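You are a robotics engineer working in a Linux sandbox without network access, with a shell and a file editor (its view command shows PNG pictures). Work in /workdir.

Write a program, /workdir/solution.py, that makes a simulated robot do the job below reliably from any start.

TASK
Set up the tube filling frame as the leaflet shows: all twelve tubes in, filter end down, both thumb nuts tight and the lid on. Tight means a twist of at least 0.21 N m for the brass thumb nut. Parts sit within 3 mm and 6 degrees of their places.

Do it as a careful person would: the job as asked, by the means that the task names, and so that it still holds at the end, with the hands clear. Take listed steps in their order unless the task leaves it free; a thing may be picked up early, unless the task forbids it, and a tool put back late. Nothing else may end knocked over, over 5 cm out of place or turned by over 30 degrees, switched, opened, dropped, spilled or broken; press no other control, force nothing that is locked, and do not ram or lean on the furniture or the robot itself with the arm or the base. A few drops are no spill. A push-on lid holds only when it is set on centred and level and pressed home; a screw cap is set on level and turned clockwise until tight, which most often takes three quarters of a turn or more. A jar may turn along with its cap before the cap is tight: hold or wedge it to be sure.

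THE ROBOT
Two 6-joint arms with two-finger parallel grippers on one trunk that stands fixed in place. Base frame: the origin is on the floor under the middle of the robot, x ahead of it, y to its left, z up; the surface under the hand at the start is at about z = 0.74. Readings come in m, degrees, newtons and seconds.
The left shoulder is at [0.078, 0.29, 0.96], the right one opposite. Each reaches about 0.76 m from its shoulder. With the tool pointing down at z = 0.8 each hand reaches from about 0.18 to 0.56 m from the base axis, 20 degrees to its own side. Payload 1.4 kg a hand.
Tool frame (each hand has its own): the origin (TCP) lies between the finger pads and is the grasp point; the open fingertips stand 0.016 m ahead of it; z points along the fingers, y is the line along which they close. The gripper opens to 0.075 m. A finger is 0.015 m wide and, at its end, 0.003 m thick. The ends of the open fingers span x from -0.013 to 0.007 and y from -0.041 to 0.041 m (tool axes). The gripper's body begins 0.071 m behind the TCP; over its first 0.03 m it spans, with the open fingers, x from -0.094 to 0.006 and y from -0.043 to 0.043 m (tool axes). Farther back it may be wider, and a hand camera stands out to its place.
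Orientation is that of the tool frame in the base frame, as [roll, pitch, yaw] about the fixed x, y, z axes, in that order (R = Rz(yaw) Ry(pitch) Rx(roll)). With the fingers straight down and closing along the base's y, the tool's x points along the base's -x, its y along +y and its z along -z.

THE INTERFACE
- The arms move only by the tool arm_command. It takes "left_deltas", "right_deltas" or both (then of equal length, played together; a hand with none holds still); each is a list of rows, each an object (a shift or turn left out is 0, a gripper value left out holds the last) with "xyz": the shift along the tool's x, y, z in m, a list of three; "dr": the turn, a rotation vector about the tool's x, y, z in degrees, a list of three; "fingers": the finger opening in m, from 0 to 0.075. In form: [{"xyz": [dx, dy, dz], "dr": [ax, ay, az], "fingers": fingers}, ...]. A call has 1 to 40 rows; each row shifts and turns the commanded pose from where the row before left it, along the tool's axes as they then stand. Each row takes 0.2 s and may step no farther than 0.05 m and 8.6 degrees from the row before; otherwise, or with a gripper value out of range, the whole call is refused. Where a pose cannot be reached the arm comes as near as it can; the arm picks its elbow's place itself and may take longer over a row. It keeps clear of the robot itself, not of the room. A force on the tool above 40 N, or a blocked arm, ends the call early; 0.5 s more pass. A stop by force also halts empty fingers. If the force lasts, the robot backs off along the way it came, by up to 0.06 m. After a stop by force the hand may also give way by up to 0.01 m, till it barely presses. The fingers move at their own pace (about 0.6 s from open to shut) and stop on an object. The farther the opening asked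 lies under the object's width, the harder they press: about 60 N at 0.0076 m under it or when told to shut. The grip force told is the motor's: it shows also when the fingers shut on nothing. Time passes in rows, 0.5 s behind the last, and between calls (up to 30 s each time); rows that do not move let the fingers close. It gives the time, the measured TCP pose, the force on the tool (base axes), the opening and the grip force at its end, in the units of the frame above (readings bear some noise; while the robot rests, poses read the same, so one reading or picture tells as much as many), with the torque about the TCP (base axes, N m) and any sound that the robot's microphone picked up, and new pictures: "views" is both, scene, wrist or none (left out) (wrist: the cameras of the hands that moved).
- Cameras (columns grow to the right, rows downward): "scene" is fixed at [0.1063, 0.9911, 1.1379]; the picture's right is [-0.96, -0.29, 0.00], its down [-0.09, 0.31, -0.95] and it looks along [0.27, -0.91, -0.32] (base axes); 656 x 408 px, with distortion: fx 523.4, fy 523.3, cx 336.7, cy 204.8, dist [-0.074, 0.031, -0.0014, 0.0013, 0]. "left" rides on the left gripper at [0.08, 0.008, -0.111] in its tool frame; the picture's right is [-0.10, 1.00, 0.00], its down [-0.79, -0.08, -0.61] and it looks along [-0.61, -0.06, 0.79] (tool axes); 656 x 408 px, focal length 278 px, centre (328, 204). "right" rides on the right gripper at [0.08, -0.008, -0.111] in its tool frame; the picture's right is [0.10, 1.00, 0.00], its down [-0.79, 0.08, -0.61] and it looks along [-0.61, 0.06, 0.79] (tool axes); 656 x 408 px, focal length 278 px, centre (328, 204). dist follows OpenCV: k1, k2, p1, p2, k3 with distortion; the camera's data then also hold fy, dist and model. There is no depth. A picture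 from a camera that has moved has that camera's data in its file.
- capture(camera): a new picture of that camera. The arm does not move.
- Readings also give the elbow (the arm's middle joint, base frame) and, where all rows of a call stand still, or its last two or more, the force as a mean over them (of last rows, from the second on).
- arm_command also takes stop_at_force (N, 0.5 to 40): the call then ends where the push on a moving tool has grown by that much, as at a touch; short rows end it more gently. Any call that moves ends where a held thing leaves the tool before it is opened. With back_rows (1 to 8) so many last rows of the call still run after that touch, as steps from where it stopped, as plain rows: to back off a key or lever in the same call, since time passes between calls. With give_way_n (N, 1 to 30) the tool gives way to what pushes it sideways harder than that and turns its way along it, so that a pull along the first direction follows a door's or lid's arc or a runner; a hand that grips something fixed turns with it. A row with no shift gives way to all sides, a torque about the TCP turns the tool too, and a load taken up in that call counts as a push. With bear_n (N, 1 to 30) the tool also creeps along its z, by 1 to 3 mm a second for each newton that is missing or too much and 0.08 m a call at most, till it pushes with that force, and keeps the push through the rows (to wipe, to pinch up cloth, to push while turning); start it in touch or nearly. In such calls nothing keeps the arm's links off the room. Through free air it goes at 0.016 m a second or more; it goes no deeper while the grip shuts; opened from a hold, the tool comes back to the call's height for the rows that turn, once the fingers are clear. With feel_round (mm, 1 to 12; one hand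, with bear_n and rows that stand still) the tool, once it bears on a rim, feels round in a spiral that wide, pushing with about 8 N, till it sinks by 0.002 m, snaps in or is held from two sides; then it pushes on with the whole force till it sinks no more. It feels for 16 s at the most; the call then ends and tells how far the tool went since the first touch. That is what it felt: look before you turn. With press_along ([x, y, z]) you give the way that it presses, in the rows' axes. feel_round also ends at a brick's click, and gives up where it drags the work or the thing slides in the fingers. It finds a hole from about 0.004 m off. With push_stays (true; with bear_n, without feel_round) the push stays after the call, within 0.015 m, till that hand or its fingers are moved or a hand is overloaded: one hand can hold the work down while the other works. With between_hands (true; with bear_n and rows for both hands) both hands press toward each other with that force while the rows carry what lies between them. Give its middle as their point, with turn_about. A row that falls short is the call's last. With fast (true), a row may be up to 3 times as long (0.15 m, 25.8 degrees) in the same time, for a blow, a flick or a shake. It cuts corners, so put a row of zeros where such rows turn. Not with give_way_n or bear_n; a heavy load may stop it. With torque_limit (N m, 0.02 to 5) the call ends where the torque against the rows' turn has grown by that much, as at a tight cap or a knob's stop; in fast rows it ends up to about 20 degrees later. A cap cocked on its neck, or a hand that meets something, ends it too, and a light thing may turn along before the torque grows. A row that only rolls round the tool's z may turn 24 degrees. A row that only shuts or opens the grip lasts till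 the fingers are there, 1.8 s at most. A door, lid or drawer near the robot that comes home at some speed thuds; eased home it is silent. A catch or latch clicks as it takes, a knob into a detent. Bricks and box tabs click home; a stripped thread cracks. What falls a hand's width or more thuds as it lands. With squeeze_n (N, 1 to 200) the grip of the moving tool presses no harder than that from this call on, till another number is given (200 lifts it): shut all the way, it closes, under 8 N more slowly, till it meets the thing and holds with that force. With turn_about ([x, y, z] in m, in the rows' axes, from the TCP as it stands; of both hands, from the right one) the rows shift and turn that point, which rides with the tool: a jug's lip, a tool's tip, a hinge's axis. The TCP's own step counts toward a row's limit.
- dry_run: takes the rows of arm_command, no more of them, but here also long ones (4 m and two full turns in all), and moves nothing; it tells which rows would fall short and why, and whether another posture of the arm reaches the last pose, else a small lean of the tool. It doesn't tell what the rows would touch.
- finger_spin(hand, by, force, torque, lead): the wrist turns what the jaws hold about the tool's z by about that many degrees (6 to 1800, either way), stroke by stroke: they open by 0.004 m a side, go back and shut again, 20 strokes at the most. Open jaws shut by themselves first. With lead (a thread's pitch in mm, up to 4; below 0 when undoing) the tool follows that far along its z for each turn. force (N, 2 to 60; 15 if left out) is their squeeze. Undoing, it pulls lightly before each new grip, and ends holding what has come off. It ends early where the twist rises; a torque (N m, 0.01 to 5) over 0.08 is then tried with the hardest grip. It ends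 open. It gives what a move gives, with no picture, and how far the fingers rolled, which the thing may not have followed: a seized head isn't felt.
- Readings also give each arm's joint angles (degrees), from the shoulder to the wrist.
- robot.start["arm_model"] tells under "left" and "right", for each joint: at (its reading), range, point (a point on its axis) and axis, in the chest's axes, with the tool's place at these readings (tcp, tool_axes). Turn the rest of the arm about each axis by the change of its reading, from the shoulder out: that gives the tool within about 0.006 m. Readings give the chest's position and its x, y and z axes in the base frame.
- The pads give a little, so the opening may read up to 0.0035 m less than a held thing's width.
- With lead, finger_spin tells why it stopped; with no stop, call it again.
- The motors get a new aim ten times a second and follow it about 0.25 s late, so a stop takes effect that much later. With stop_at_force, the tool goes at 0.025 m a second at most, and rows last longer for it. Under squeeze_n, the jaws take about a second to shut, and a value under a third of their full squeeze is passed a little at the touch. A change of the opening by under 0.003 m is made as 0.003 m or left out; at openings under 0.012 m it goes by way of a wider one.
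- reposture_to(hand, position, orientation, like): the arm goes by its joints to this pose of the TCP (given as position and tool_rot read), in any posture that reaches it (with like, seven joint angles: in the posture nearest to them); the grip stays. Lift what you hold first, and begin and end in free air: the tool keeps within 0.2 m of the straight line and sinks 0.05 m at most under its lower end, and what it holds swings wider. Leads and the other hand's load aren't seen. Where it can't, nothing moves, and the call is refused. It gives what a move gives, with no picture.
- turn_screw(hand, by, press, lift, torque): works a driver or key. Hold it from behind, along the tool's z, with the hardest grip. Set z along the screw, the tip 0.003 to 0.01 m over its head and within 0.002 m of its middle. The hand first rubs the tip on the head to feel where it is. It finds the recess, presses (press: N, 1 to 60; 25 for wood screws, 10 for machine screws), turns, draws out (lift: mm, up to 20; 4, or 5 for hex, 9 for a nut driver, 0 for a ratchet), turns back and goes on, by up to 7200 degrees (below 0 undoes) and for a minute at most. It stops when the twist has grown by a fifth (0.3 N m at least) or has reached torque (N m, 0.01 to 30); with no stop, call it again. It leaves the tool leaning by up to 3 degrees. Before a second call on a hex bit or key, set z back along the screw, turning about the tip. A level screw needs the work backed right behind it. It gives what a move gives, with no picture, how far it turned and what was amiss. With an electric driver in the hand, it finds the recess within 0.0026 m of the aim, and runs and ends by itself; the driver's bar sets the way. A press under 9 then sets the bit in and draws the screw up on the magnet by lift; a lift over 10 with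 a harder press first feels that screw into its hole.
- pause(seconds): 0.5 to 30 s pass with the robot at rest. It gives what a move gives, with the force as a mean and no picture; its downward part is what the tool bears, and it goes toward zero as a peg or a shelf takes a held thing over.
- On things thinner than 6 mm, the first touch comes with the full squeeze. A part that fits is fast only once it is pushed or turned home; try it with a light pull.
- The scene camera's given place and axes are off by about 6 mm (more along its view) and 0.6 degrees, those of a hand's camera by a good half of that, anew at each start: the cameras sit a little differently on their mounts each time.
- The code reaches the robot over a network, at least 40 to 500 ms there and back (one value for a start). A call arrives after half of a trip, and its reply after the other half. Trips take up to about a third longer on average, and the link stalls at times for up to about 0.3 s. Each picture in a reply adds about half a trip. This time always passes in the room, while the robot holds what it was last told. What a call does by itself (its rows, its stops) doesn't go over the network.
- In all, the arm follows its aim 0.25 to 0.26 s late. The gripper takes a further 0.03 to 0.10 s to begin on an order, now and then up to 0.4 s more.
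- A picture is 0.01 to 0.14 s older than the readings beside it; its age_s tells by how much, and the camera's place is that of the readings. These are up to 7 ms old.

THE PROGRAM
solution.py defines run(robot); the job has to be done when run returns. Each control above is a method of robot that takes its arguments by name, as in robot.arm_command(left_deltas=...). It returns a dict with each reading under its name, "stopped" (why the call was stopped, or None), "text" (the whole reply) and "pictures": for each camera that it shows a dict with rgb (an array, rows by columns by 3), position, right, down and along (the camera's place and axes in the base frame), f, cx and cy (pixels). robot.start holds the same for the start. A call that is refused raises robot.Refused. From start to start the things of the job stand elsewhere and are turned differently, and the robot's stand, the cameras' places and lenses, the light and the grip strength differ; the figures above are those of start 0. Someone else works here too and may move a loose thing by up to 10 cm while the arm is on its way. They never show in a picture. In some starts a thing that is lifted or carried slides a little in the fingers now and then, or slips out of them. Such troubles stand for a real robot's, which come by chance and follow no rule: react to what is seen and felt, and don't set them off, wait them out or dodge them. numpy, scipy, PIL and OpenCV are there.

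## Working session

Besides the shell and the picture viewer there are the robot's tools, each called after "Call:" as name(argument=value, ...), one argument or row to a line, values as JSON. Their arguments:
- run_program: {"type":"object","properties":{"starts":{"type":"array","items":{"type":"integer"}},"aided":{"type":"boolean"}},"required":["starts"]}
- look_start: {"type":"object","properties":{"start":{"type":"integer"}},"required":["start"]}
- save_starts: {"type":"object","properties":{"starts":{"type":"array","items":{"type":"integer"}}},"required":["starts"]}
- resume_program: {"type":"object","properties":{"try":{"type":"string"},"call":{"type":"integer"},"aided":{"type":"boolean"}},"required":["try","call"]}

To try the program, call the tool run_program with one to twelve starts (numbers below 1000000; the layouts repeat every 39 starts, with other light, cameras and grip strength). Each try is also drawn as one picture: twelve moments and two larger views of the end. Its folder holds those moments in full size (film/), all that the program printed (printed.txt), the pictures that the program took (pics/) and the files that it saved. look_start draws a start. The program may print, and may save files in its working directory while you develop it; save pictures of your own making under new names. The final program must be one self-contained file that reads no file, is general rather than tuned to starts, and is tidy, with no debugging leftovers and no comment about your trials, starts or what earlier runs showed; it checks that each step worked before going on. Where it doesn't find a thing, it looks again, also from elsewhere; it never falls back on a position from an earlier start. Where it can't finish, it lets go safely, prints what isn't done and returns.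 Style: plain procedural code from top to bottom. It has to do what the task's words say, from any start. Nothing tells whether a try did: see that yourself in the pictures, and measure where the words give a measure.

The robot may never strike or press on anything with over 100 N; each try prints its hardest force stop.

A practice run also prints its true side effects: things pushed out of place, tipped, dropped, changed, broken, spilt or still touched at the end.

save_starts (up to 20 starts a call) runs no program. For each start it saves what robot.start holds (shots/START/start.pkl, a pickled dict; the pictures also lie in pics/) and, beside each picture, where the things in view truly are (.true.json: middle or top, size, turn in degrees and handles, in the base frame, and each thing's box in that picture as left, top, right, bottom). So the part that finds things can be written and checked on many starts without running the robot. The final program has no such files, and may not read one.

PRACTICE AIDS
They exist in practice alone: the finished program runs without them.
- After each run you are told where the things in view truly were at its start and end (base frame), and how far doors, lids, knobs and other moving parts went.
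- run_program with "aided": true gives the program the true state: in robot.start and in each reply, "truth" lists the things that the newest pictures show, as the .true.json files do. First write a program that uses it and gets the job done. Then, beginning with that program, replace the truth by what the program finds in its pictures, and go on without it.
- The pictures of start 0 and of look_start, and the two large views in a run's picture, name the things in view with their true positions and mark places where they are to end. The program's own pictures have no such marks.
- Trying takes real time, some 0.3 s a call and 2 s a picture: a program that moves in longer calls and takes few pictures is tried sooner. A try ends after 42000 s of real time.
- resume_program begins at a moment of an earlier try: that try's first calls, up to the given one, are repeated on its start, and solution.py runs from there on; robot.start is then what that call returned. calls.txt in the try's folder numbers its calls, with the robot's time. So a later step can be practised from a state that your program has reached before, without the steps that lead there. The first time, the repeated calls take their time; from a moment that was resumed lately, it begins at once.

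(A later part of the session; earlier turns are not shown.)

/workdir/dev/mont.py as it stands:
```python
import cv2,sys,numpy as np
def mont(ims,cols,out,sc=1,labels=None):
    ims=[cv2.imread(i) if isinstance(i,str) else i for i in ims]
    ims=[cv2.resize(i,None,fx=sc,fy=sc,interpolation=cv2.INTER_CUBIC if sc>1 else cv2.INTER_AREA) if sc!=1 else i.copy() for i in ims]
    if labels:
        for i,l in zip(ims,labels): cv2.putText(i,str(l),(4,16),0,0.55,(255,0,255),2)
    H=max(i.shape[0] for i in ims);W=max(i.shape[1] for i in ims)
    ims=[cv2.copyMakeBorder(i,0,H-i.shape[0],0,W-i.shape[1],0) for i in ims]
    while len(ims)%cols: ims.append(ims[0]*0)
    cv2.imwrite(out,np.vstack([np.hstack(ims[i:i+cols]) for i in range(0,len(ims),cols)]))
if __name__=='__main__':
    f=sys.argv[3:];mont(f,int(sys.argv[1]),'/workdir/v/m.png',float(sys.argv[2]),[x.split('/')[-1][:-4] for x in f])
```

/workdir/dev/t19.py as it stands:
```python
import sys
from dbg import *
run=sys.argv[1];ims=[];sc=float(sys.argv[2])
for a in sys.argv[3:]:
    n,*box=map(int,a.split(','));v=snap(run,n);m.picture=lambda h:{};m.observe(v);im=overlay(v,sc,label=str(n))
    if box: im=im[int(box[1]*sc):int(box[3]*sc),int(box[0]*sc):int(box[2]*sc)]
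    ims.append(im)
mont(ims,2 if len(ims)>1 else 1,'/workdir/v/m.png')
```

```bash
cd /workdir; cat src/g_job.py src/h_end.py
```

```text
# ---------------------------------------------------------------- handling

SQUEEZE = {"base": 200, "pad": 200, "block": 200, "tray": 200, "tube": 22, "sleeve": 20, "nut": 20, "lid": 20}


def make_room(hand, poses):
    """Note where a hand is going to work, and park the other one if it is near."""
    angles = true_joints(hand, np.vstack([shift(0, 0, 60) @ np.array(poses), poses]))
    S["posture"] = hand, angles[len(poses)]
    if arm_gap(hand, np.vstack([line(angles_now(hand), angles[0]), angles])).min() < 50:
        park(OTHER[hand])


def approach(hand, name, offset, opening):
    """Go over a pose given on a part, and look. Gives whether the part is still as it was thought to be."""
    expected, root = where(name), S["parent"][name] or name
    make_room(hand, [expected @ offset])
    view = observe(travel(hand, above(hand, expected @ offset, opening), opening, look=True))
    if not view["shown"] & {name, root}:
        locate(root)
        make_room(hand, [expected @ offset])
        travel(hand, above(hand, expected @ offset, opening), opening)
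    points = part_points(name)
    return length(apply(where(name), points) - apply(expected, points)).max() < 8


def come_down(hand, goal, within=1.2, heights=(12,)):
    travel(hand, shift(0, 0, heights[0]) @ goal)
    for height, lower in zip(heights, heights[1:] + (0,)):
        settle(hand, shift(0, 0, height) @ goal, within=within)
        slide(hand, shift(0, 0, lower) @ goal, 6, rest=2)
    for _ in range(2):
        miss = (goal - tool(hand))[:3, 3]
        if miss[2] < -1.2 or length(miss[:2]) > 2 * within:
            creep(hand, (0, 0, 0), miss * (0.6, 0.6, 1 if miss[2] < 0 else 0.5))


def grip(hand, name, firmly=False):
    """Shut the fingers, and check by their opening that the part is between them."""
    set_fingers(hand, 0, 6, squeeze_n=200 if firmly else SQUEEZE[kind(name)])
    if not -4.5 < S["opening"][hand] - WIDTH[kind(name)] < 3 + 12 * abs(tool(hand)[2, 1]):
        gap = S["opening"][hand]
        set_fingers(hand, OPENING[kind(name)], 4)
        raise RuntimeError(f"the fingers met {gap:.0f} mm instead of the {kind(name)}")


def pick(hand, name, grasp):
    """Take a part and lift it clear. Gives whether it was still there to be taken."""
    taking, holding = grasp
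    if not approach(hand, name, taking, OPENING[kind(name)]):
        return False
    come_down(hand, where(name) @ taking, heights=(30, 8) if kind(name) in ("tube", "sleeve") else (14,))
    grip(hand, name)
    held = inverse(holding) @ taking @ inverse(tool(hand)) @ where(name)
    held[1, 3] -= (held @ holding)[1, 3]
    lean = abs(np.arcsin(taking[2, 1])) / DEG
    set_pose(name, hand, tool(hand) @ held, spread((1 + lean / 4, 1, 1 + lean / 4), (1, 0.7, 1 + lean / 4)), tool(hand))
    S["hold"][name] = holding
    slide(hand, shift(0, 0, 30 if kind(name) == "tube" else 15) @ tool(hand), 8, afresh=MASS[kind(name)] > 0.1)
    check_hold(hand, name, rise(hand, look=True))
    return True


def check_hold(hand, name, view):
    """Check by the opening and by a picture that a part is in the hand; in doubt, the other hand has a look."""
    if S["opening"][hand] < WIDTH[kind(name)] - 5:
        raise RuntimeError(f"the {kind(name)} has slipped out")
    if name not in observe(view)["shown"] | view["hidden"] and name not in look_at_part(name)["shown"]:
        S["doubted"].add(name)
        raise RuntimeError(f"the {kind(name)} doesn't sit in the hand as it should")
    return view


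def let_go(hand, name, parent, pose, deviations):
    """Open the fingers, draw back and look. Till the part shows at this pose, it is in doubt."""
    set_pose(name, parent, pose, deviations)
    S["doubted"].add(name)
    set_fingers(hand, OPENING[kind(name)] - 3 * (name in TUBES), 4)
    observe(rise(hand, look=True))


def put_on_table(hand, name, onward, keep_clear=None):
    """Set a held part down. One that hangs askew is set down as it was taken, which brings it level."""
    holds, as_meant = holds_on(name)
    costs = np.array([IMPOSSIBLE * (name in S["doubted"]), 1 if as_meant else 6])
    _, _, hold, spot = stage_plan(name, {hand: (holds, costs)}, onward, keep_clear)
    if spot is None:
        raise RuntimeError(f"no room to set the {kind(name)} down")
    make_room(hand, [spot @ holds[hold]])
    view = travel(hand, above(hand, spot @ holds[hold], S["opening"][hand]), look=True)
    if hold and not as_meant:
        set_pose(name, hand, tool(hand) @ inverse(holds[hold]), spread(3, 3))
    else:
        observe(view)
    come_down(hand, shift(0, 0, -1) @ spot @ inverse(S["pose"][name]), 1.5)
    pose = where(name)
    let_go(hand, name, None, flat(pose[0, 3], pose[1, 3], heading(pose)), on_table(2, 2))


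def hole_points(name):
    """The points of a part that have to meet a post or a hole."""
    return np.array([(x, 0.0, 0.0) for x in (POSTS if name in LONG_PARTS + ("lid",) else (0,))])


def seat_errors(name, seat):
    """How far a held part's hole points are from its seat: sideways and upward."""
    misses = apply(where(name), hole_points(name)) - apply(where(SEATS[kind(name)][0]) @ seat, hole_points(name))
    return length(misses[:, :2]).max(), misses[:, 2].max()


def line_up(hand, name, seat, height, nudge):
    """Bring a held part over its seat, by pictures of both hands."""
    for attempt in range(5):
        goal = shift(*nudge, height) @ where(SEATS[kind(name)][0]) @ seat @ inverse(S["pose"][name])
        if settle(hand, goal, S["pose"][name][:3, 3], 0.7, 0.5 if len(hole_points(name)) > 1 else 1.2) and attempt > 0:
            return
        if attempt < 4:
            check_hold(hand, name, picture(hand))
        if attempt == 0:
            watch_over(hand, name, seat)


def watch_over(hand, name, seat):
    """Look at a held part and its seat with the other hand, across the line of sight of the hand that holds it."""
    support, _, _, depth = SEATS[kind(name)]
    heights = (-75, -35, 0, 20) if name in LONG_PARTS else (-5, 5, 15, 25, 35)
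    points = apply(where(support) @ seat, np.vstack([hole_points(name) + (0, 0, depth + z) for z in heights]))
    across = points.mean(0) - (tool(hand) @ S["mount"][hand])[:3, 3]
    view = look_at(points, ("base", support, name), [OTHER[hand]], across)
    if not view["shown"] & {"base", support}:
        locate("base")
    return view


def thread(hand, name, seat):
    """Start a held part onto its posts or into its hole; where it stands on the edge, lift it and try beside."""
    depth = SEATS[kind(name)][3]
    push = min(depth + 1, 12 if name in LONG_PARTS else 9)
    lead = S["lead"].setdefault((hand, kind(name)), 0.4 * unit((where(name) - SHOULDER[hand])[:2, 3]))
    for attempt in range(12):
        nudge = 0.4 * np.sqrt(max(attempt - 2, 0)) * np.array([np.cos(2.4 * attempt), np.sin(2.4 * attempt)])
        line_up(hand, name, seat, depth + 3.5, nudge + lead)
        sink = seat_errors(name, seat)[1] - depth + push
        view = slide(hand, shift(0, 0, -sink) @ tool(hand), 2.5, rest=2, look=True)
        loosen(name, spread(1.5, 1.5), tool(hand))
        check_hold(hand, name, view)
        watch_over(hand, name, seat)
        sideways, height = seat_errors(name, seat)
        if sideways < 3.5 and height < depth - 0.55 * push:
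            lead *= 0.9
            return
        lead[:] = np.clip(lead - 0.3 * (where(name) - where(SEATS[kind(name)][0]) @ seat)[:2, 3].clip(-2, 2), -1.5, 1.5)
        slide(hand, shift(0, 0, depth + 6 - height) @ tool(hand), 4, afresh=True)
        loosen(name, spread(1, 1), tool(hand))
    raise RuntimeError(f"the {kind(name)} doesn't go onto its place")


def put_in_frame(hand, name):
    """Seat a held part. Gives False if this hold doesn't allow it."""
    support, _, _, depth = SEATS[kind(name)]
    holds, as_meant = holds_on(name)
    costs, drops = seat_costs(hand, name, seat_poses(name), holds[:1 + as_meant], obstacles())
    costs[:, 1:] += 1
    if (costs.min() >= IMPOSSIBLE or name in S["doubted"]) and name not in TUBES:
        return False
    place, _, spin = best(costs)
    seat, drop = free_seats(name)[place] @ symmetries(name)[spin], drops[best(costs)]

    def goal(height):
        return shift(0, 0, height) @ where(support) @ seat @ inverse(S["pose"][name])

    make_room(hand, [goal(0), goal(depth)])
    view = check_hold(hand, name, travel(hand, above(hand, goal(depth + 8), S["opening"][hand]), look=True))
    if not view["shown"] & {"base", support}:
        watch_over(hand, name, seat)
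    travel(hand, goal(depth + 8))
    thread(hand, name, seat)
    press = 6 if name == "lid" else 1
    slide(hand, shift(0, 0, drop - press - seat_errors(name, seat)[1]) @ tool(hand), 5, stop_at_force=28)
    let_go(hand, name, support, where(support) @ seat, spread(0.8 if kind(name) == "tube" else 0.3, (0.4, 0.4, 1.5)))
    return True


def tow(name, post, way, path):
    """Tow a flat part by a fingertip in its post hole, or the base by its post."""
    start, end = tow_ends(post, path)
    _, hand, hold = tow_hold(name, start, end, obstacles(family(name)))
    if hand is None:
        raise RuntimeError(f"no hand can tow the {kind(name)}")
    hold = inverse(where(name)) @ hold
    make_room(hand, [shift(*(end - start)) @ where(name) @ hold])
    if not approach(hand, name, shift(0, 0, 6) @ hold, OPENING["base"] * (name == "base")):
        return
    begin_at = where(name) @ hold
    if name == "base":
        come_down(hand, begin_at)
        grip(hand, name)
    else:
        come_down(hand, shift(*-way, 2) @ begin_at, 0.8, (5,))
        slide(hand, shift(*begin_at[:2, 3] - way - tool(hand)[:2, 3], -9) @ tool(hand), 3)
    try:
        haul(hand, end - start + 3 * way * (name != "base"), name == "base")
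    finally:
        gone = (tool(hand) - begin_at)[:2, 3]
        pose = flat(*path[int(np.clip(gone @ way / TOW_STEP + 0.5, 0, len(path) - 1))])
        set_pose(name, None, shift(*start + gone - apply(pose, (post, 0, 0))[:2]) @ pose, on_table(8, 14))
        if name == "base":
            set_fingers(hand, OPENING["base"], 4)
    if name != "base":
        slide(hand, shift(0, 0, 22) @ tool(hand), 6, afresh=True)
    if name not in observe(rise(hand, look=True))["shown"]:
        locate(name)


def haul(hand, stretch, lifting):
    """Walk the hand over a level stretch, lifting the end of what it grips or else pressing its fingertip in."""
    start, distance, way = tool(hand), length(stretch), unit(stretch)
    bear(hand, np.array((0, 0, 6) if lifting else (*3 * way, -3)))
    if lifting and (tool(hand) - start)[2, 3] < 7:
        bear(hand, np.array((0, 0, 8.5)))
    marks = [-np.inf] * 3 + [0]
    while marks[-1] < distance - 5 and marks[-1] > marks[-4] + 8:
        goal = shift(*min(distance, marks[-1] + 25) * way, 3 if lifting else (tool(hand) - start)[2, 3]) @ start
        slide(hand, goal, 8, rest=0)
        marks.append((tool(hand) - start)[:2, 3] @ way)
    if lifting:
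        slide(hand, shift(0, 0, (start - tool(hand))[2, 3]) @ tool(hand), 8, rest=0)
    bear(hand, np.zeros(3))


def draw_in(name):
    """Bring a nut in from beyond the usual grasps. The hand lies on its side and pinches the rim of the head."""
    _, hand, hold, stretch = pinch_plan(name)
    if hand is None:
        raise RuntimeError("the nut is out of reach")
    back = shift(*20 * unit(stretch))
    if not approach(hand, name, inverse(where(name)) @ back @ upright(name) @ hold, PINCH_OPENING):
        return
    come_down(hand, back @ upright(name) @ hold)
    observe(picture(hand))
    slide(hand, upright(name) @ hold, 3, rest=2)
    settle(hand, upright(name) @ hold, (1, 0, 16), 1.2)
    start = tool(hand)
    try:
        set_fingers(hand, 0, 6, squeeze_n=200)
        if not 9 < S["opening"][hand] < 16:
            raise RuntimeError("the fingers have missed the nut's rim")
        for step in ((0, 0, 7), (*stretch, 7), (*stretch, 2)):
            slide(hand, shift(*step) @ start, 4)
    finally:
        set_fingers(hand, PINCH_OPENING, 4)
        set_pose(name, None, shift(*(tool(hand) - start)[:2, 3]) @ where(name), on_table(2, 6))
        slide(hand, shift(*25 * unit(stretch), 2) @ tool(hand), 6)
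    if name not in observe(rise(hand, look=True))["shown"]:
        locate(name)


def tow_or_clear(name, moves, blockers):
    """Take the first step of a plan of tows: set aside what is in its way, else tow."""
    if not blockers:
        return tow(name, *moves[0])
    other = blockers[0]
    keep_clear = swept(name, moves, 60 if name == "base" else 25)
    onward = onward_costs(other) if name != "base" else grasp_costs(other)
    _, hand, grasp = relay_plan(other, onward, keep_clear)
    if hand is None:
        raise RuntimeError(f"the {kind(other)} can't be set aside")
    if pick(hand, other, grasp):
        put_on_table(hand, other, onward, keep_clear)


def station_base():
    """One step toward having the base where the hands can work on it. Gives whether it is there."""
    moves, blockers = tow_plan("base", station_costs, lambda pose, maps: 0)
    if moves:
        tow_or_clear("base", moves, blockers)
    return not moves


def advance(name):
    """One step toward having a part in the frame. Gives whether it is there."""
    if seated(name):
        return True
    hand = carrier(name)
    if hand:
        if not put_in_frame(hand, name):
            put_on_table(hand, name, onward_costs(name))
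        return False
    cost, hand, grasp = direct_plan(name)
    if cost >= IMPOSSIBLE:
        _, hand, grasp = relay_plan(name, onward_costs(name))
    if hand:
        pick(hand, name, grasp)
    elif name in LONG_PARTS:
        moves, blockers = fetch_plan(name)
        if not moves:
            raise RuntimeError(f"the {name} is out of reach")
        tow_or_clear(name, moves, blockers)
    elif name in NUTS:
        draw_in(name)
    else:
        raise RuntimeError(f"the {kind(name)} is out of reach")
    return False


def free_hand(hand):
    """After a mishap: give up what has left the fingers, and bring the hand into free air."""
    for name in children(hand):
        if S["opening"][hand] < WIDTH[kind(name)] - 5 or "left the tool" in (S["reply"]["stopped"] or ""):
            forget(name)
    if not children(hand) and 3 < S["opening"][hand] < 60 and S["reply"][hand + "_finger_force"] > 3:
        set_fingers(hand, S["opening"][hand] + 12, 4)
    rise(hand)


def recover():
    for hand in sorted(SIDE, key=children, reverse=True):
        free_hand(hand)


def persist(step, *arguments):
    """Repeat a step till it tells that it is done, recovering from mishaps and making sure of parts in doubt."""
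    S["failures"], shaken = [], False
    for _ in range(30):
        try:
            if shaken:
                recover()
            shaken = False
            clear_doubts()
            if step(*arguments):
                return
        except RuntimeError as mishap:
            print("Trying again:", mishap)
            shaken = True
            S["failures"].append(S["posture"])
            if len(S["failures"]) > 5:
                raise
    raise RuntimeError("the work doesn't come to an end")


def next_tube():
    shoulder = SHOULDER[nearer_hand("rack")][:3, 3]
    return min((name for name in TUBES if not seated(name)), key=lambda name: length(where(name)[:3, 3] - shoulder))


# ---------------------------------------------------------------- nuts, lid and the whole job

TRAY_PLATE, PITCH, STROKE_OPENING = 9, 1.25, 39
# torques in N m, as read: of a nut that is down, and the most that the wrist's friction takes
DOWN_TWIST, MOST_FRICTION = 0.15, 0.13
# torques beyond that friction: the aim, what will do where the grip slips, and the limit
TWIST, LEAST_TWIST, TWIST_LIMIT = 0.32, 0.25, 0.55


def stroke_plan(name):
    """The longest clockwise turn that a hand can give a nut: its cost, the hand, and the tool's poses about the nut."""
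    maps, centre, plans = obstacles([name]), upright(name), [(np.inf, None, None)]
    for hand, tilt in itertools.product(SIDE, (0, 8, 16, 25, 35, 45)):
        tools = turn(2, azimuth(hand, centre) + np.arange(100, -101, -5) * DEG) @ gripping(-2, 16.5, 0, tilt)
        good = ((pose_costs(hand, centre @ tools, STROKE_OPENING, maps) < IMPOSSIBLE)
                & (joint_room(hand, true_joints(hand, centre @ tools)) > 3 * DEG))
        tools = tools[max(np.split(np.arange(len(good)), np.flatnonzero(~good)), key=len)[1:]]
        if len(tools) > 6 and pose_costs(hand, shift(0, 0, 40) @ centre @ tools[len(tools) // 2]) < IMPOSSIBLE:
            plans.append((30 / len(tools) + tilt / 40, hand, tools))
    return min(plans, key=lambda plan: plan[0])


def nut_gap(name):
    return (where(name) - where("tray"))[2, 3] - TRAY_PLATE


def swing(hand, name, tools, end, speed=40, **options):
    """Turn the hand about a nut, from the nearest of these poses to the one with this number."""
    start = (tools[:, :3, :3] * tool(hand)[:3, :3]).sum((1, 2)).argmax()
    numbers = np.r_[np.arange(start, end, 1 if end > start else -1)[1:], end]
    angles = true_joints(hand, upright(name) @ tools[numbers])
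    return follow(hand, [np.vstack([angles_now(hand), angles])], speed, **options)


def stroke(hand, name, tools, enough=None):
    """Grip a nut and turn it. Gives how far the hand turned, and the torques that it felt.

    A light grip turns it in one go, and slips once it is down. Where a torque is asked for, a firm grip turns it
    step by step, till that has been felt twice.
    """
    observe(swing(hand, name, tools, 0, look=True, rest=2))
    settle(hand, upright(name) @ tools[0], within=1.2)
    grip(hand, name, bool(enough))
    start, twists = tool(hand), [0]
    try:
        for end in range(1, len(tools)) if enough else [len(tools) - 1]:
            swing(hand, name, tools, end, 5 if enough else 40, torque_limit=TWIST_LIMIT)
            twists.append(S["reply"][hand + "_torque"][2])
            if enough and sorted(twists)[-2] > enough:
                break
    except RuntimeError:
        twists.append(TWIST_LIMIT * ("torque" in (S["reply"]["stopped"] or "")))
    set_fingers(hand, STROKE_OPENING, 3)
    turned = (heading(start) - heading(tool(hand)) + 0.5) % (2 * np.pi) - 0.5
    S["pose"][name][2, 3] -= np.clip(nut_gap(name), 0, PITCH * max(turned, 0) / (2 * np.pi))
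    loosen(name, spread(0, (0, 0, 0.5)))
    return turned, twists[1:]


def run_down(hand, name, tools):
    """Turn a nut till it is felt or seen to be down. Gives the torque that the wrist's friction took."""
    left, twists = np.inf, []
    while left > 0 and not (twists and twists[-1] > DOWN_TWIST and nut_gap(name) < 1):
        turned, felt = stroke(hand, name, tools)
        left, twists = min(left - max(turned, 0.5), 2 * np.pi * (nut_gap(name) / PITCH + 1.5)), twists + felt
    return min(np.median(twists), MOST_FRICTION)


def tighten(name):
    """Screw a nut down. Gives whether it is tight on the tray."""
    _, hand, tools = stroke_plan(name)
    if hand is None:
        raise RuntimeError("no hand can turn the nut")
    middle = len(tools) // 2
    make_room(hand, upright(name) @ tools)
    if not approach(hand, name, inverse(where(name)) @ upright(name) @ tools[middle], STROKE_OPENING):
        return False
    come_down(hand, upright(name) @ tools[middle])
    friction, twists = run_down(hand, name, tools), [0]
    for _ in range(2 + 80 // len(tools)):
        twists = sorted(twists + stroke(hand, name, tools, friction + TWIST)[1])
        if twists[-2] > friction + TWIST:
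            break
    observe(swing(hand, name, tools, middle, look=True, rest=2))
    rise(hand)
    if twists[-2] < friction + LEAST_TWIST or nut_gap(name) > 2:
        raise RuntimeError("the nut doesn't come tight")
    return True


def assemble(done):
    """Do the leaflet's steps, and note each one that is done."""
    if "survey" not in done:
        survey()
        done.append("survey")
    for step in STEPS[len(done):]:
        if step == "base":
            persist(station_base)
        elif step.startswith("tight"):
            persist(tighten, step[6:])
        else:
            persist(advance, next_tube() if kind(step) == "tube" else step)
        done.append(step)


def withdraw(hand):
    """Set down what a hand still holds, and take it away from the work."""
    free_hand(hand)
    for name in children(hand):
        put_on_table(hand, name, grasp_costs(name))
    park(hand)


STEPS = ["survey", "base", "pad", "block"] + TUBES + SLEEVES + ["tray"] + NUTS + ["tight " + n for n in NUTS] + ["lid"]


def run(robot):
    begin(robot)
    done = []
    try:
        assemble(done)
    except RuntimeError as mishap:
        print("Giving up:", mishap, "- not done:", ", ".join(STEPS[len(done):]))
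    for hand in sorted(SIDE, key=children, reverse=True):
        try:
            withdraw(hand)
        except RuntimeError as mishap:
            print(f"The {hand} hand isn't clear:", mishap)
```

```bash
cd /workdir; tail -30 runs/041_start229/trace.txt | cut -c1-200; cat runs/041_start229/printed.txt | tail; ls runs/041_start229; ls runs/041_start229/ck | tail -5; cat dev/dbg.py; cat dev/t40.py
```

```text
c413 p162 t957    grip left sleeve 1
c414 p162 t960     = None open 21.3 grip 16.9 F [0.0, -1.1, 2.2] T [0.02, 0.09, -0.01]
c416 p163 t965     see l 21 bad:   held sleeve 1 ok [339.4 269.   87.3]
c416 p163 t965   put_in_frame left sleeve 1
c417 p164 t969     see l 20 bad: t8  held sleeve 1 ok [312.4  45.7 177.1]
c418 p164 t972    thread left sleeve 1 <112,0,54>
c420 p165 t973      see l 19 bad: t8  held sleeve 1 ok [313.8  44.2 155. ]
c420 p165 t973     watch_over left sleeve 1 <112,0,54>
c421 p166 t978       see r 17 bad: pad t12 t8 t9  held sleeve 1 ok [313.7  44.  155.3]
c421 p166 t978      err sleeve [ 1.  -0.1  3.4] side 1.0 top 3.4 F [-3.6  0.5 -1.7]
c422 p167 t981      see l 19 bad: t8  held sleeve 1 ok [313.6  44.5 143.4]
c422 p167 t981     watch_over left sleeve 1 <112,0,54>
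c423 p168 t981       see r 19 bad: pad t8  held sleeve 1 ok [313.2  44.7 143.6]
c423 p168 t981      err sleeve [ 0.   0.  -8.3] side 0.0 top -8.3 F [-0.6  0.9  0.9]
c423 p168 t981     err sleeve [ 0.   0.  -8.3] side 0.0 top -8.3 F [-0.6  0.9  0.9]
c424 p168 t987    let_go left sleeve 1 base <313,45,55> #6
c426 p169 t991      see l 19 bad: t8 
c426 p169 t991  persist advance sleeve 2
c426 p169 t991   PRINT Trying again: the sleeve is out of reach
c426 p169 t991   recover
c428 p169 t995   PRINT Trying again: the sleeve is out of reach
c428 p169 t995   recover
c430 p169 t998   PRINT Trying again: the sleeve is out of reach
c430 p169 t998   recover
c432 p169 t1001   PRINT Trying again: the sleeve is out of reach
c432 p169 t1001   recover
c434 p169 t1004   PRINT Trying again: the sleeve is out of reach
c434 p169 t1004   recover
c436 p169 t1007   PRINT Trying again: the sleeve is out of reach
c436 p169 t1007   RAISE the sleeve is out of reach
FAILED the sleeve is out of reach
done to ['sleeve 1'] 436 calls 1007 s 60 cpu 6 retries 357 MB
__pycache__
calls.txt
ck
end.pkl
film
film.png
log.pkl
main_used.py
pics
printed.txt
snap
solution.py
table.npz
trace.txt
365.pkl
386.pkl
408.pkl
426.pkl
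62.pkl
import cv2,numpy as np,pickle,time
import main as m
from mont import mont
np.set_printoptions(precision=2,suppress=True,linewidth=170)
def overlay(view,sc=1,names=None,label=''):
    im=view['rgb'].astype(np.uint8)[...,::-1].copy()
    e=cv2.Canny(view['mask'].astype(np.uint8)*255,1,2)>0;im[e]=(255,255,0)
    if sc!=1: im=cv2.resize(im,None,fx=sc,fy=sc,interpolation=cv2.INTER_CUBIC)
    C=m.true_camera(view)[0];B=m.occluders(C)
    for n in names or m.S['pose']:
        L=m.outline(view,n,m.inverse(C)@m.where(n),B)
        if not len(L['pixels']): continue
        o,f=m.find_edges(view,L,2)
        for u,g in zip(L['pixels'],f&(abs(o)<1)): cv2.circle(im,tuple(np.int32(((u+.5)*sc-.5)*8)),6,(0,255,0) if g else (255,0,255),-1,cv2.LINE_AA,3)
    if label: cv2.putText(im,label,(4,im.shape[0]-8),0,.5,(0,255,255),1)
    return im
def planar(n):
    M=m.where(n);return np.r_[M[:3,3],np.degrees(m.heading(M))]
def loadstate(run,name='end.pkl'):
    d=pickle.load(open(f'/workdir/runs/{run}/{name}','rb'));st=d.get('S',d)
    m.S.clear();m.S.update(st);m.S['cov']=m.S['cov'].astype(float);m.S['fits']={};m.S['inland']=None;m.S.setdefault('failures',[])
    try: m.S.update({k:v.astype(np.float32) for k,v in np.load(f'/workdir/runs/{run}/table.npz').items()})
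    except Exception: pass
    return d
def snap(run,n):
    d=loadstate(run,f'snap/{n:03d}.pkl');return m.make_view(d['hand'],dict(d['pic'],rgb=cv2.imread(f'/workdir/runs/{run}/snap/{n:03d}.png')[...,::-1]))
COL=dict(base=(200,90,40),pad=(40,40,220),block=(255,255,255),rack=(90,160,210),tube=(0,0,0),sleeve=(20,20,20),tray=(170,170,170),nut=(0,150,200),lid=(0,230,255))
def topview(label='',marks=()):
    g=m.S['ground'];im=np.dstack([np.clip(150-g*.4,0,255)]*3).astype(np.uint8);im[m.S['inland']>0]=(120,170,140)
    P=lambda p:((np.array(p)[...,:2]-m.GRID_CORNER)[...,::-1]/m.CELL).round().astype(np.int32)
    for n in sorted(m.S['pose'],key=lambda n:m.where(n)[2,3]):
        for pts in m.PART_POINTS[m.kind(n)]:
            h=cv2.convexHull(P(m.apply(m.where(n),pts)));cv2.fillConvexPoly(im,h,COL[m.kind(n)]);cv2.polylines(im,[h],True,(60,60,60),1)
    for h in m.SIDE:
        for r in (490,534,690): cv2.circle(im,P(m.SHOULDER[h][:3,3]),int(r/2),(255,255,0) if r<600 else (255,0,255),1)
    for n,pose,c in marks:
        cv2.polylines(im,[cv2.convexHull(P(m.apply(pose,m.PART_POINTS[m.kind(n)][0])))],True,c,1)
    im=np.ascontiguousarray(im[::-1,::-1][20:420,50:750]);cv2.putText(im,str(label),(4,16),0,.55,(0,255,255),1);return im
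"""top views at given snaps"""
import sys
from dbg import *
ims=[]
for a in sys.argv[1:]:
    run,n=a.split(':');d=loadstate(run,f'snap/{int(n):03d}.pkl' if n!='e' else 'end.pkl');marks=[]
    import harness
    for t in (d.get('truth') or []):
        k=harness.TRUE.get(t['name'])
        if k and k!='tube': marks.append((k,m.flat(t['centre'][0]*1000,t['centre'][1]*1000,np.radians(t['yaw'])),(0,255,255)))
    ims.append(topview(a,marks)[:,100:600])
mont(ims,3,'/workdir/v/m.png')
```

```bash
cd /workdir; awk '$1>="c590" && length($1)==4' runs/041_start215/trace.txt | cut -c1-220 | head -90; cat dev/harness.py
```

```text
c590 p219 t1252      see l 20 bad:   held sleeve 2 ok [487.8 163.8 143.1]
c590 p219 t1252     watch_over left sleeve 2 <112,0,54>
c591 p220 t1252       see r 12 bad:   held sleeve 2 ok [487.4 164.  143.4]
c591 p220 t1252      err sleeve [-0.6 -0.5 -8.6] side 0.8 top -8.6 F [1.6 0.7 1.4]
c591 p220 t1252     err sleeve [-0.6 -0.5 -8.6] side 0.8 top -8.6 F [1.6 0.7 1.4]
c592 p220 t1258    let_go left sleeve 2 base <488,164,55> #6
c594 p221 t1262      see l 20 bad:  
c594 p221 t1262  persist advance tray
c594 p221 t1262   tow_or_clear tray ((-112,[-1.  0.],#7),(-112,[-0.9  0.5],#7)) ()
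c594 p221 t1262    tow tray -112 [-1.  0.] #7
c595 p222 t1268      see r 2 bad:  
c598 p222 t1274     haul right [-75.   0.] False
c604 p222 t1285      = None open 0.0 G 28.0 F [0.1, -0.8, 2.0] T [-0.08, 0.05, 0.07]
c606 p223 t1290      see r 2 bad:  
c606 p223 t1290   pick right tray (<-39,1,23>,<-39,1,23>)
c608 p224 t1295     see r 14 bad: t2 
c610 p224 t1300    grip right tray
c611 p224 t1302     = None open 56.9 grip 52.4 F [-0.2, -1.3, 5.3] T [0.04, 0.24, 0.17]
c613 p225 t1306     see r 4 bad: block rack s2 t1 t10 t11 t2 t4 t5 t6 t8  held tray ok [ 668.8 -109.    99.9]
c613 p225 t1306   put_in_frame right tray
c615 p226 t1316     see r 1 bad:   held tray ok [449.4  60.9 182.8]
c615 p226 t1316    watch_over right tray <0,0,125>
c616 p227 t1319      see l 19 bad: nut1  held tray ok [449.8  62.4 182.9]
c617 p227 t1321    thread right tray <0,0,125>
c622 p228 t1325      see r 1 bad:   held tray ok [449.5  59.3 155.1]
c622 p228 t1325     watch_over right tray <0,0,125>
c623 p229 t1325       see l 19 bad: t8  held tray ok [449.2  60.1 154.5]
c625 p230 t1327      see r 1 bad:   held tray ok [449.5  58.8 154.8]
c625 p230 t1327      err tray [-0.1 -0.2  2.8] side 0.9 top 3.2 F [ 5.4 -1.3 -4.3]
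c626 p231 t1331      see r 2 bad:   held tray ok [449.7  57.7 140.8]
c626 p231 t1331     watch_over right tray <0,0,125>
c627 p232 t1331       see l 15 bad: t10 t2 t4 t6 t8  held tray ok [449.5  58.6 140.5]
c627 p232 t1331      err tray [ -0.3  -0.4 -11.5] side 0.8 top -9.6 F [-0.1 -0.7 -1.1]
c627 p232 t1331     err tray [ -0.3  -0.4 -11.5] side 0.8 top -9.6 F [-0.1 -0.7 -1.1]
c628 p232 t1334    let_go right tray base <449,59,126> #6
c629 p232 t1336       ! right hand out of reach, approached as far as the arm can: row 1 (row 1: the arm can't take that pose from this posture; short by 0.0 m and 3.0 degrees)
c630 p232 t1337     RAISE out of reach
c630 p232 t1337   PRINT Trying again: out of reach
c630 p232 t1337   recover
c632 p232 t1340   locate tray
c632 p232 t1340    confirm tray
c633 p233 t1344      see r 6 bad: block 
c633 p233 t1344  persist advance nut 1
c633 p233 t1344   draw_in nut 1
c634 p234 t1348     see r 1 bad:  
c637 p235 t1353     see r 1 bad:  
c641 p235 t1363    RAISE the fingers have missed the nut's rim
c641 p235 t1363   PRINT Trying again: the fingers have missed the nut's ri
c641 p235 t1363   recover
c643 p235 t1367   draw_in nut 1
c645 p237 t1368    detect ({}) nut 1 <0,0,0> [ 771.  -206.8] 130
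c645 p237 t1368     = 0
c645 p237 t1368     see r 0 bad: nut1 
c645 p237 t1368    locate nut 1
c645 p237 t1368     confirm nut 1
c648 p239 t1375       see r 0 bad: nut1 
c650 p241 t1378       see r 0 bad: nut1 
c650 p241 t1378      forget nut 1
c650 p241 t1378     search nut 1
c651 p242 t1381       see r 0 bad:  
c652 p243 t1384       see r 0 bad:  
c652 p243 t1384      detect (,) nut 1 <0,0,0> [ 771.  -206.8] 170
c652 p243 t1384       = 0
c653 p244 t1386       see r 0 bad:  
c653 p244 t1386      detect (,,) nut 1 <0,0,0> [ 771.  -206.8] 170
c653 p244 t1386       = 0
c654 p245 t1390       see r 0 bad:  
c654 p245 t1390      detect (,,,) nut 1 <0,0,0> [ 771.  -206.8] 220
c654 p245 t1390       = 0
c655 p246 t1394       see r 0 bad:  
c655 p246 t1394      detect (,,,) nut 1 <0,0,0> [ 771.  -206.8] 280
c655 p246 t1394       = 0
c656 p247 t1397       see r 0 bad:  
c656 p247 t1397      detect (,,,) nut 1 <0,0,0> [ 771.  -206.8] 360
c656 p247 t1397       = 0
c657 p248 t1401       see r 7 bad:  
c657 p248 t1401      detect (,,,) nut 1 <0,0,0> [ 771.  -206.8] 760
c657 p248 t1401       = 0
c658 p249 t1405       see r 2 bad:  
c658 p249 t1405      detect (,,,) nut 1 <0,0,0> [ 771.  -206.8] 760
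c658 p249 t1405       = 0
c659 p250 t1409       see r 9 bad:  
c659 p250 t1409      detect (,,,) nut 1 <0,0,0> [ 771.  -206.8] 760
c659 p250 t1409       = 0
c660 p251 t1413       see l 0 bad:  
c660 p251 t1413      detect (,,,) nut 1 <0,0,0> [ 771.  -206.8] 760
c660 p251 t1413       = 0
c661 p252 t1417       see r 1 bad:  
c661 p252 t1417      detect (,,,) nut 1 <0,0,0> [ 771.  -206.8] 760
c661 p252 t1417       = 0
"""dev wrapper: logs calls, snapshots the state at each picture, traces functions"""
import resource,pickle,shutil,time,sys,importlib.util,traceback,numpy as np,cv2,os,glob
np.set_printoptions(precision=1,suppress=True,linewidth=200)
TRUE={'filling frame base':'base','red rubber pad':'pad','white tube block':'block','black sleeve':'sleeve','cork-tipped tube':'tube','funnel tray':'tray','yellow lid':'lid','brass thumb nut':'nut','wooden tube rack':'rack'}
class Proxy:
    def __init__(s,robot,m): s.r=robot;s.m=m;s.n=0;s.start=robot.start;s.Refused=robot.Refused;s.f=open('log.pkl','wb');s.t=0
    def __getattr__(s,k):
        def call(**a):
            r=getattr(s.r,k)(**a);s.n+=1;s.t=r.get('time_s',s.t)
            pickle.dump(dict(n=s.n,call=k,args=a,reply={x:y for x,y in r.items() if x not in('pictures','arm_model')},aim=dict(s.m.S['aim']),slack=dict(s.m.S['slack'])),s.f);s.f.flush()
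            odd=[l for l in r.get('text','').split('\n') if l and not l.startswith(('left_','right_','chest','time_s','taken','truth','stops so far')) and 'joints allow' not in l and 'picture' not in l and 'camera' not in l]
            if odd: s.m.trace('  !',' | '.join(odd).replace('(the readings are from after the stop); the commanded pose is now the measured one','')[:200])
            return r
        return call
def state(m): 
    S=m.S;return {k:(S[k].astype(np.float32) if k=='cov' else S[k]) for k in S if k not in('robot','fits','ground','inland','chances','reply','views')}
def brief(a):
    if isinstance(a,np.ndarray):
        if a.shape==(4,4): return f'<{a[0,3]:.0f},{a[1,3]:.0f},{a[2,3]:.0f}>'
        return np.array2string(a,precision=1) if a.size<5 else f'#{len(a)}'
    if isinstance(a,dict): return '{}' if 'shown' not in a else ''
    if isinstance(a,(list,tuple)): return '('+','.join(brief(x) for x in a[:4])+')'
    if callable(a): return getattr(a,'__name__','f')
    if isinstance(a,(float,np.floating)): return f'{a:.1f}'
    return str(a)
TRACED='persist draw_in pick put_in_frame put_on_table tow haul thread let_go locate confirm search tighten stroke watch_over recover grip forget detect tow_or_clear'.split()
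def load(robot,src='/workdir/dev/main.py'):
    shutil.copy(src,'main_used.py');sp=importlib.util.spec_from_file_location('main','main_used.py');m=importlib.util.module_from_spec(sp);sp.loader.exec_module(m)
    P=Proxy(robot,m);tf=open('trace.txt','w');os.makedirs('snap',exist_ok=True);os.makedirs('ck',exist_ok=True);m.count=0;depth=[0]
    def trace(*a): print(f'c{P.n} p{m.count} t{P.t:.0f}',' '*depth[0],*a,file=tf,flush=True)
    m.trace=trace;mv=m.make_view
    def make_view(hand,pic):
        m.count+=1;cv2.imwrite(f'snap/{m.count:03d}.png',pic['rgb'][...,::-1])
        pickle.dump(dict(S=state(m),hand=hand,call=P.n,pic={k:v for k,v in pic.items() if k!='rgb'},truth=m.S['reply'].get('truth')),open(f'snap/{m.count:03d}.pkl','wb'))
        return mv(hand,pic)
    m.make_view=make_view;mt=m.map_table
    def map_table(v):
        mt(v);np.savez_compressed('table.npz',**{k:m.S[k].astype(np.float16) for k in('ground','inland','chances')})
    m.map_table=map_table
    def wrap(name):
        f=getattr(m,name)
        def g(*a,**k):
            if name=='detect' and not m.S.get('surveyed'): return f(*a,**k)
            trace(name,*[brief(x) for x in a]);depth[0]+=1
            if name=='persist': m.S['surveyed']=1;pickle.dump(dict(S=state(m),done=list(m.done)),open(f'ck/{P.n}.pkl','wb'))
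            try: r=f(*a,**k)
            except RuntimeError as e:
                if not getattr(e,'told',0): trace('RAISE',str(e)[:70]);e.told=1
                raise
            finally: depth[0]-=1
            if name in('grip','haul','stroke'): h=a[0];R=m.S['reply'];trace(' =',r and (round(r[0],1),' '.join(f'{x:.2f}' for x in r[1])),f"open {m.S['opening'][h]:.1f} {'grip' if name=='grip' else 'G'} {R[h+'_finger_force']} F",R[h+'_contact_force'],'T',R[h+'_torque'])
            if name=='detect': trace(' =',round(r,2))
            return r
        g.__name__=name;setattr(m,name,g)
    for n in TRACED:
        if hasattr(m,n): wrap(n)
    ob=m.observe
    def observe(v):
        r=ob(v);sh=lambda s:' '.join(sorted(n.replace(' ','').replace('tube','t').replace('sleeve','s') for n in s))
        bad=set(m.S['pose'])-v['shown']-v['hidden'];held=''
        for h in m.SIDE:
            for n in m.children(h):
                held+=f" held {n} {'ok' if n in v['shown'] else 'hid' if n in v['hidden'] else 'BAD'} {brief(m.where(n)[:3,3])}"
        trace(' see',v['hand'][0],len(v['shown']),'bad:',sh(bad),held);return r
    m.observe=observe
    se=m.seat_errors
    def seat_errors(name,seat):
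        r=se(name,seat);h=m.carrier(name);k=m.kind(name);d=m.where(name)[:3,3]-(m.where(m.SEATS[k][0])@seat)[:3,3]-(0,0,m.SEATS[k][3])
        rad=m.unit((m.where(name)-m.SHOULDER[h])[:3,3]*(1,1,0));B=np.array([rad,np.cross((0,0,1),rad),(0,0,1)])
        trace(' err',k,B@d,f'side {r[0]:.1f} top {r[1]-m.SEATS[k][3]:.1f}','F',(B@m.S['reply'][h+'_contact_force']));return r
    m.seat_errors=seat_errors
    m.done=[]
    if os.environ.get('SKIPLOST','1')=='1':
        srch=m.search
        def search(name):
            if m.kind(name)!='tube': return srch(name)
            trace('LOST',name);m.set_pose(name,'block',m.where('block')@m.shift(0,-300,-900),m.spread(.1,.1))
        m.search=search
    return m,P
def save(m,name='end.pkl'): pickle.dump(state(m),open(name,'wb'))
def restore(m,P,run,call):
    d=pickle.load(open(f'/workdir/runs/{run}/ck/{call}.pkl','rb'));m.S.clear();m.S.update(d['S']);m.S.setdefault('lead',{});m.S.setdefault('failures',[]);m.S.setdefault('posture',(None,np.zeros(6)));m.S.update(robot=P,fits={},cov=m.S['cov'].astype(float))
    shutil.copy(f'/workdir/runs/{run}/table.npz','table.npz');m.S.update({k:v.astype(np.float32) for k,v in np.load('table.npz').items()})
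    m.note_readings(P.start);m.done[:]=d['done'];P.n=call
def do_audit(m,name):
    _,hand,tools=m.stroke_plan(name);g=tools[len(tools)//2];U=lambda:m.upright(name)
    m.make_room(hand,U()@tools);m.approach(hand,name,m.inverse(m.where(name))@U()@g,39);m.come_down(hand,U()@g);m.settle(hand,U()@g,within=1.2)
    m.grip(hand,name,True);t0=m.tool(hand);c=U();out=[]
    for a in (1,2,3,4,5,6,7,8,10,12):
        m.drive(hand,np.array([m.S['joints'][hand] if a==1 else q,q:=m.joints_for(hand,c@m.turn(2,-a*m.DEG)@m.inverse(c)@t0)]),rest=2) if a==1 else m.command(hand,np.tile(m.S['aim'][hand]-q+(q:=m.joints_for(hand,c@m.turn(2,-a*m.DEG)@m.inverse(c)@t0)),(3,1)))
        out.append(f"{np.degrees(m.wrap(m.heading(t0)-m.heading(m.tool(hand)))):.1f}:{m.S['reply'][hand+'_torque'][2]:.2f}")
    m.trace('AUDIT',f'tilt {np.degrees(np.arccos(-g[2,2])):.0f}',' '.join(out))
    m.set_fingers(hand,39,3);m.travel(hand,m.above(hand,m.tool(hand),39))
def job(robot,upto=None,resume=None,before=None,tubes=12,tight=True,audit=False):
    m,P=load(robot)
    if resume: restore(m,P,*resume)
    else: m.begin(P)
    if upto: m.STEPS=m.STEPS[:m.STEPS.index(upto)+1]
    m.STEPS=[x for x in m.STEPS if x not in m.TUBES[tubes:] and (tight or not x.startswith('tight'))]
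    m.print=lambda *a:m.trace('PRINT',' '.join(map(str,a))[:50])
    try:
        if before: before(m,P)
        if audit and 'lid' in m.STEPS:
            m.STEPS.remove('lid');m.assemble(m.done);m.STEPS.append('lid')
            try: do_audit(m,'nut 1')
            except RuntimeError as e: m.trace('AUDITFAIL',e);m.recover()
        m.assemble(m.done)
        for h in m.SIDE: m.withdraw(h)
    except RuntimeError as e: print('FAILED',e)
    except Exception: print(traceback.format_exc()[-900:])
    save(m);print('done to',m.done[-1:],P.n,'calls',round(P.t),'s',round(time.process_time()),'cpu',sum('Trying' in l for l in open('trace.txt')),'retries',resource.getrusage(0).ru_maxrss>>10,'MB')
    return m,P
```

```bash
cd /workdir/dev; export PYTHONPATH=.:$PYTHONPATH; python3 t40.py 041_start229:12 041_start229:e 041_start215:12 041_start215:234 041_start233:12 041_start233:e; cp /workdir/v/m.png /workdir/v/m1.png; python3 t19.py 041_start215 1 234 235 236 238 240 242
```

```text
(no output)
```

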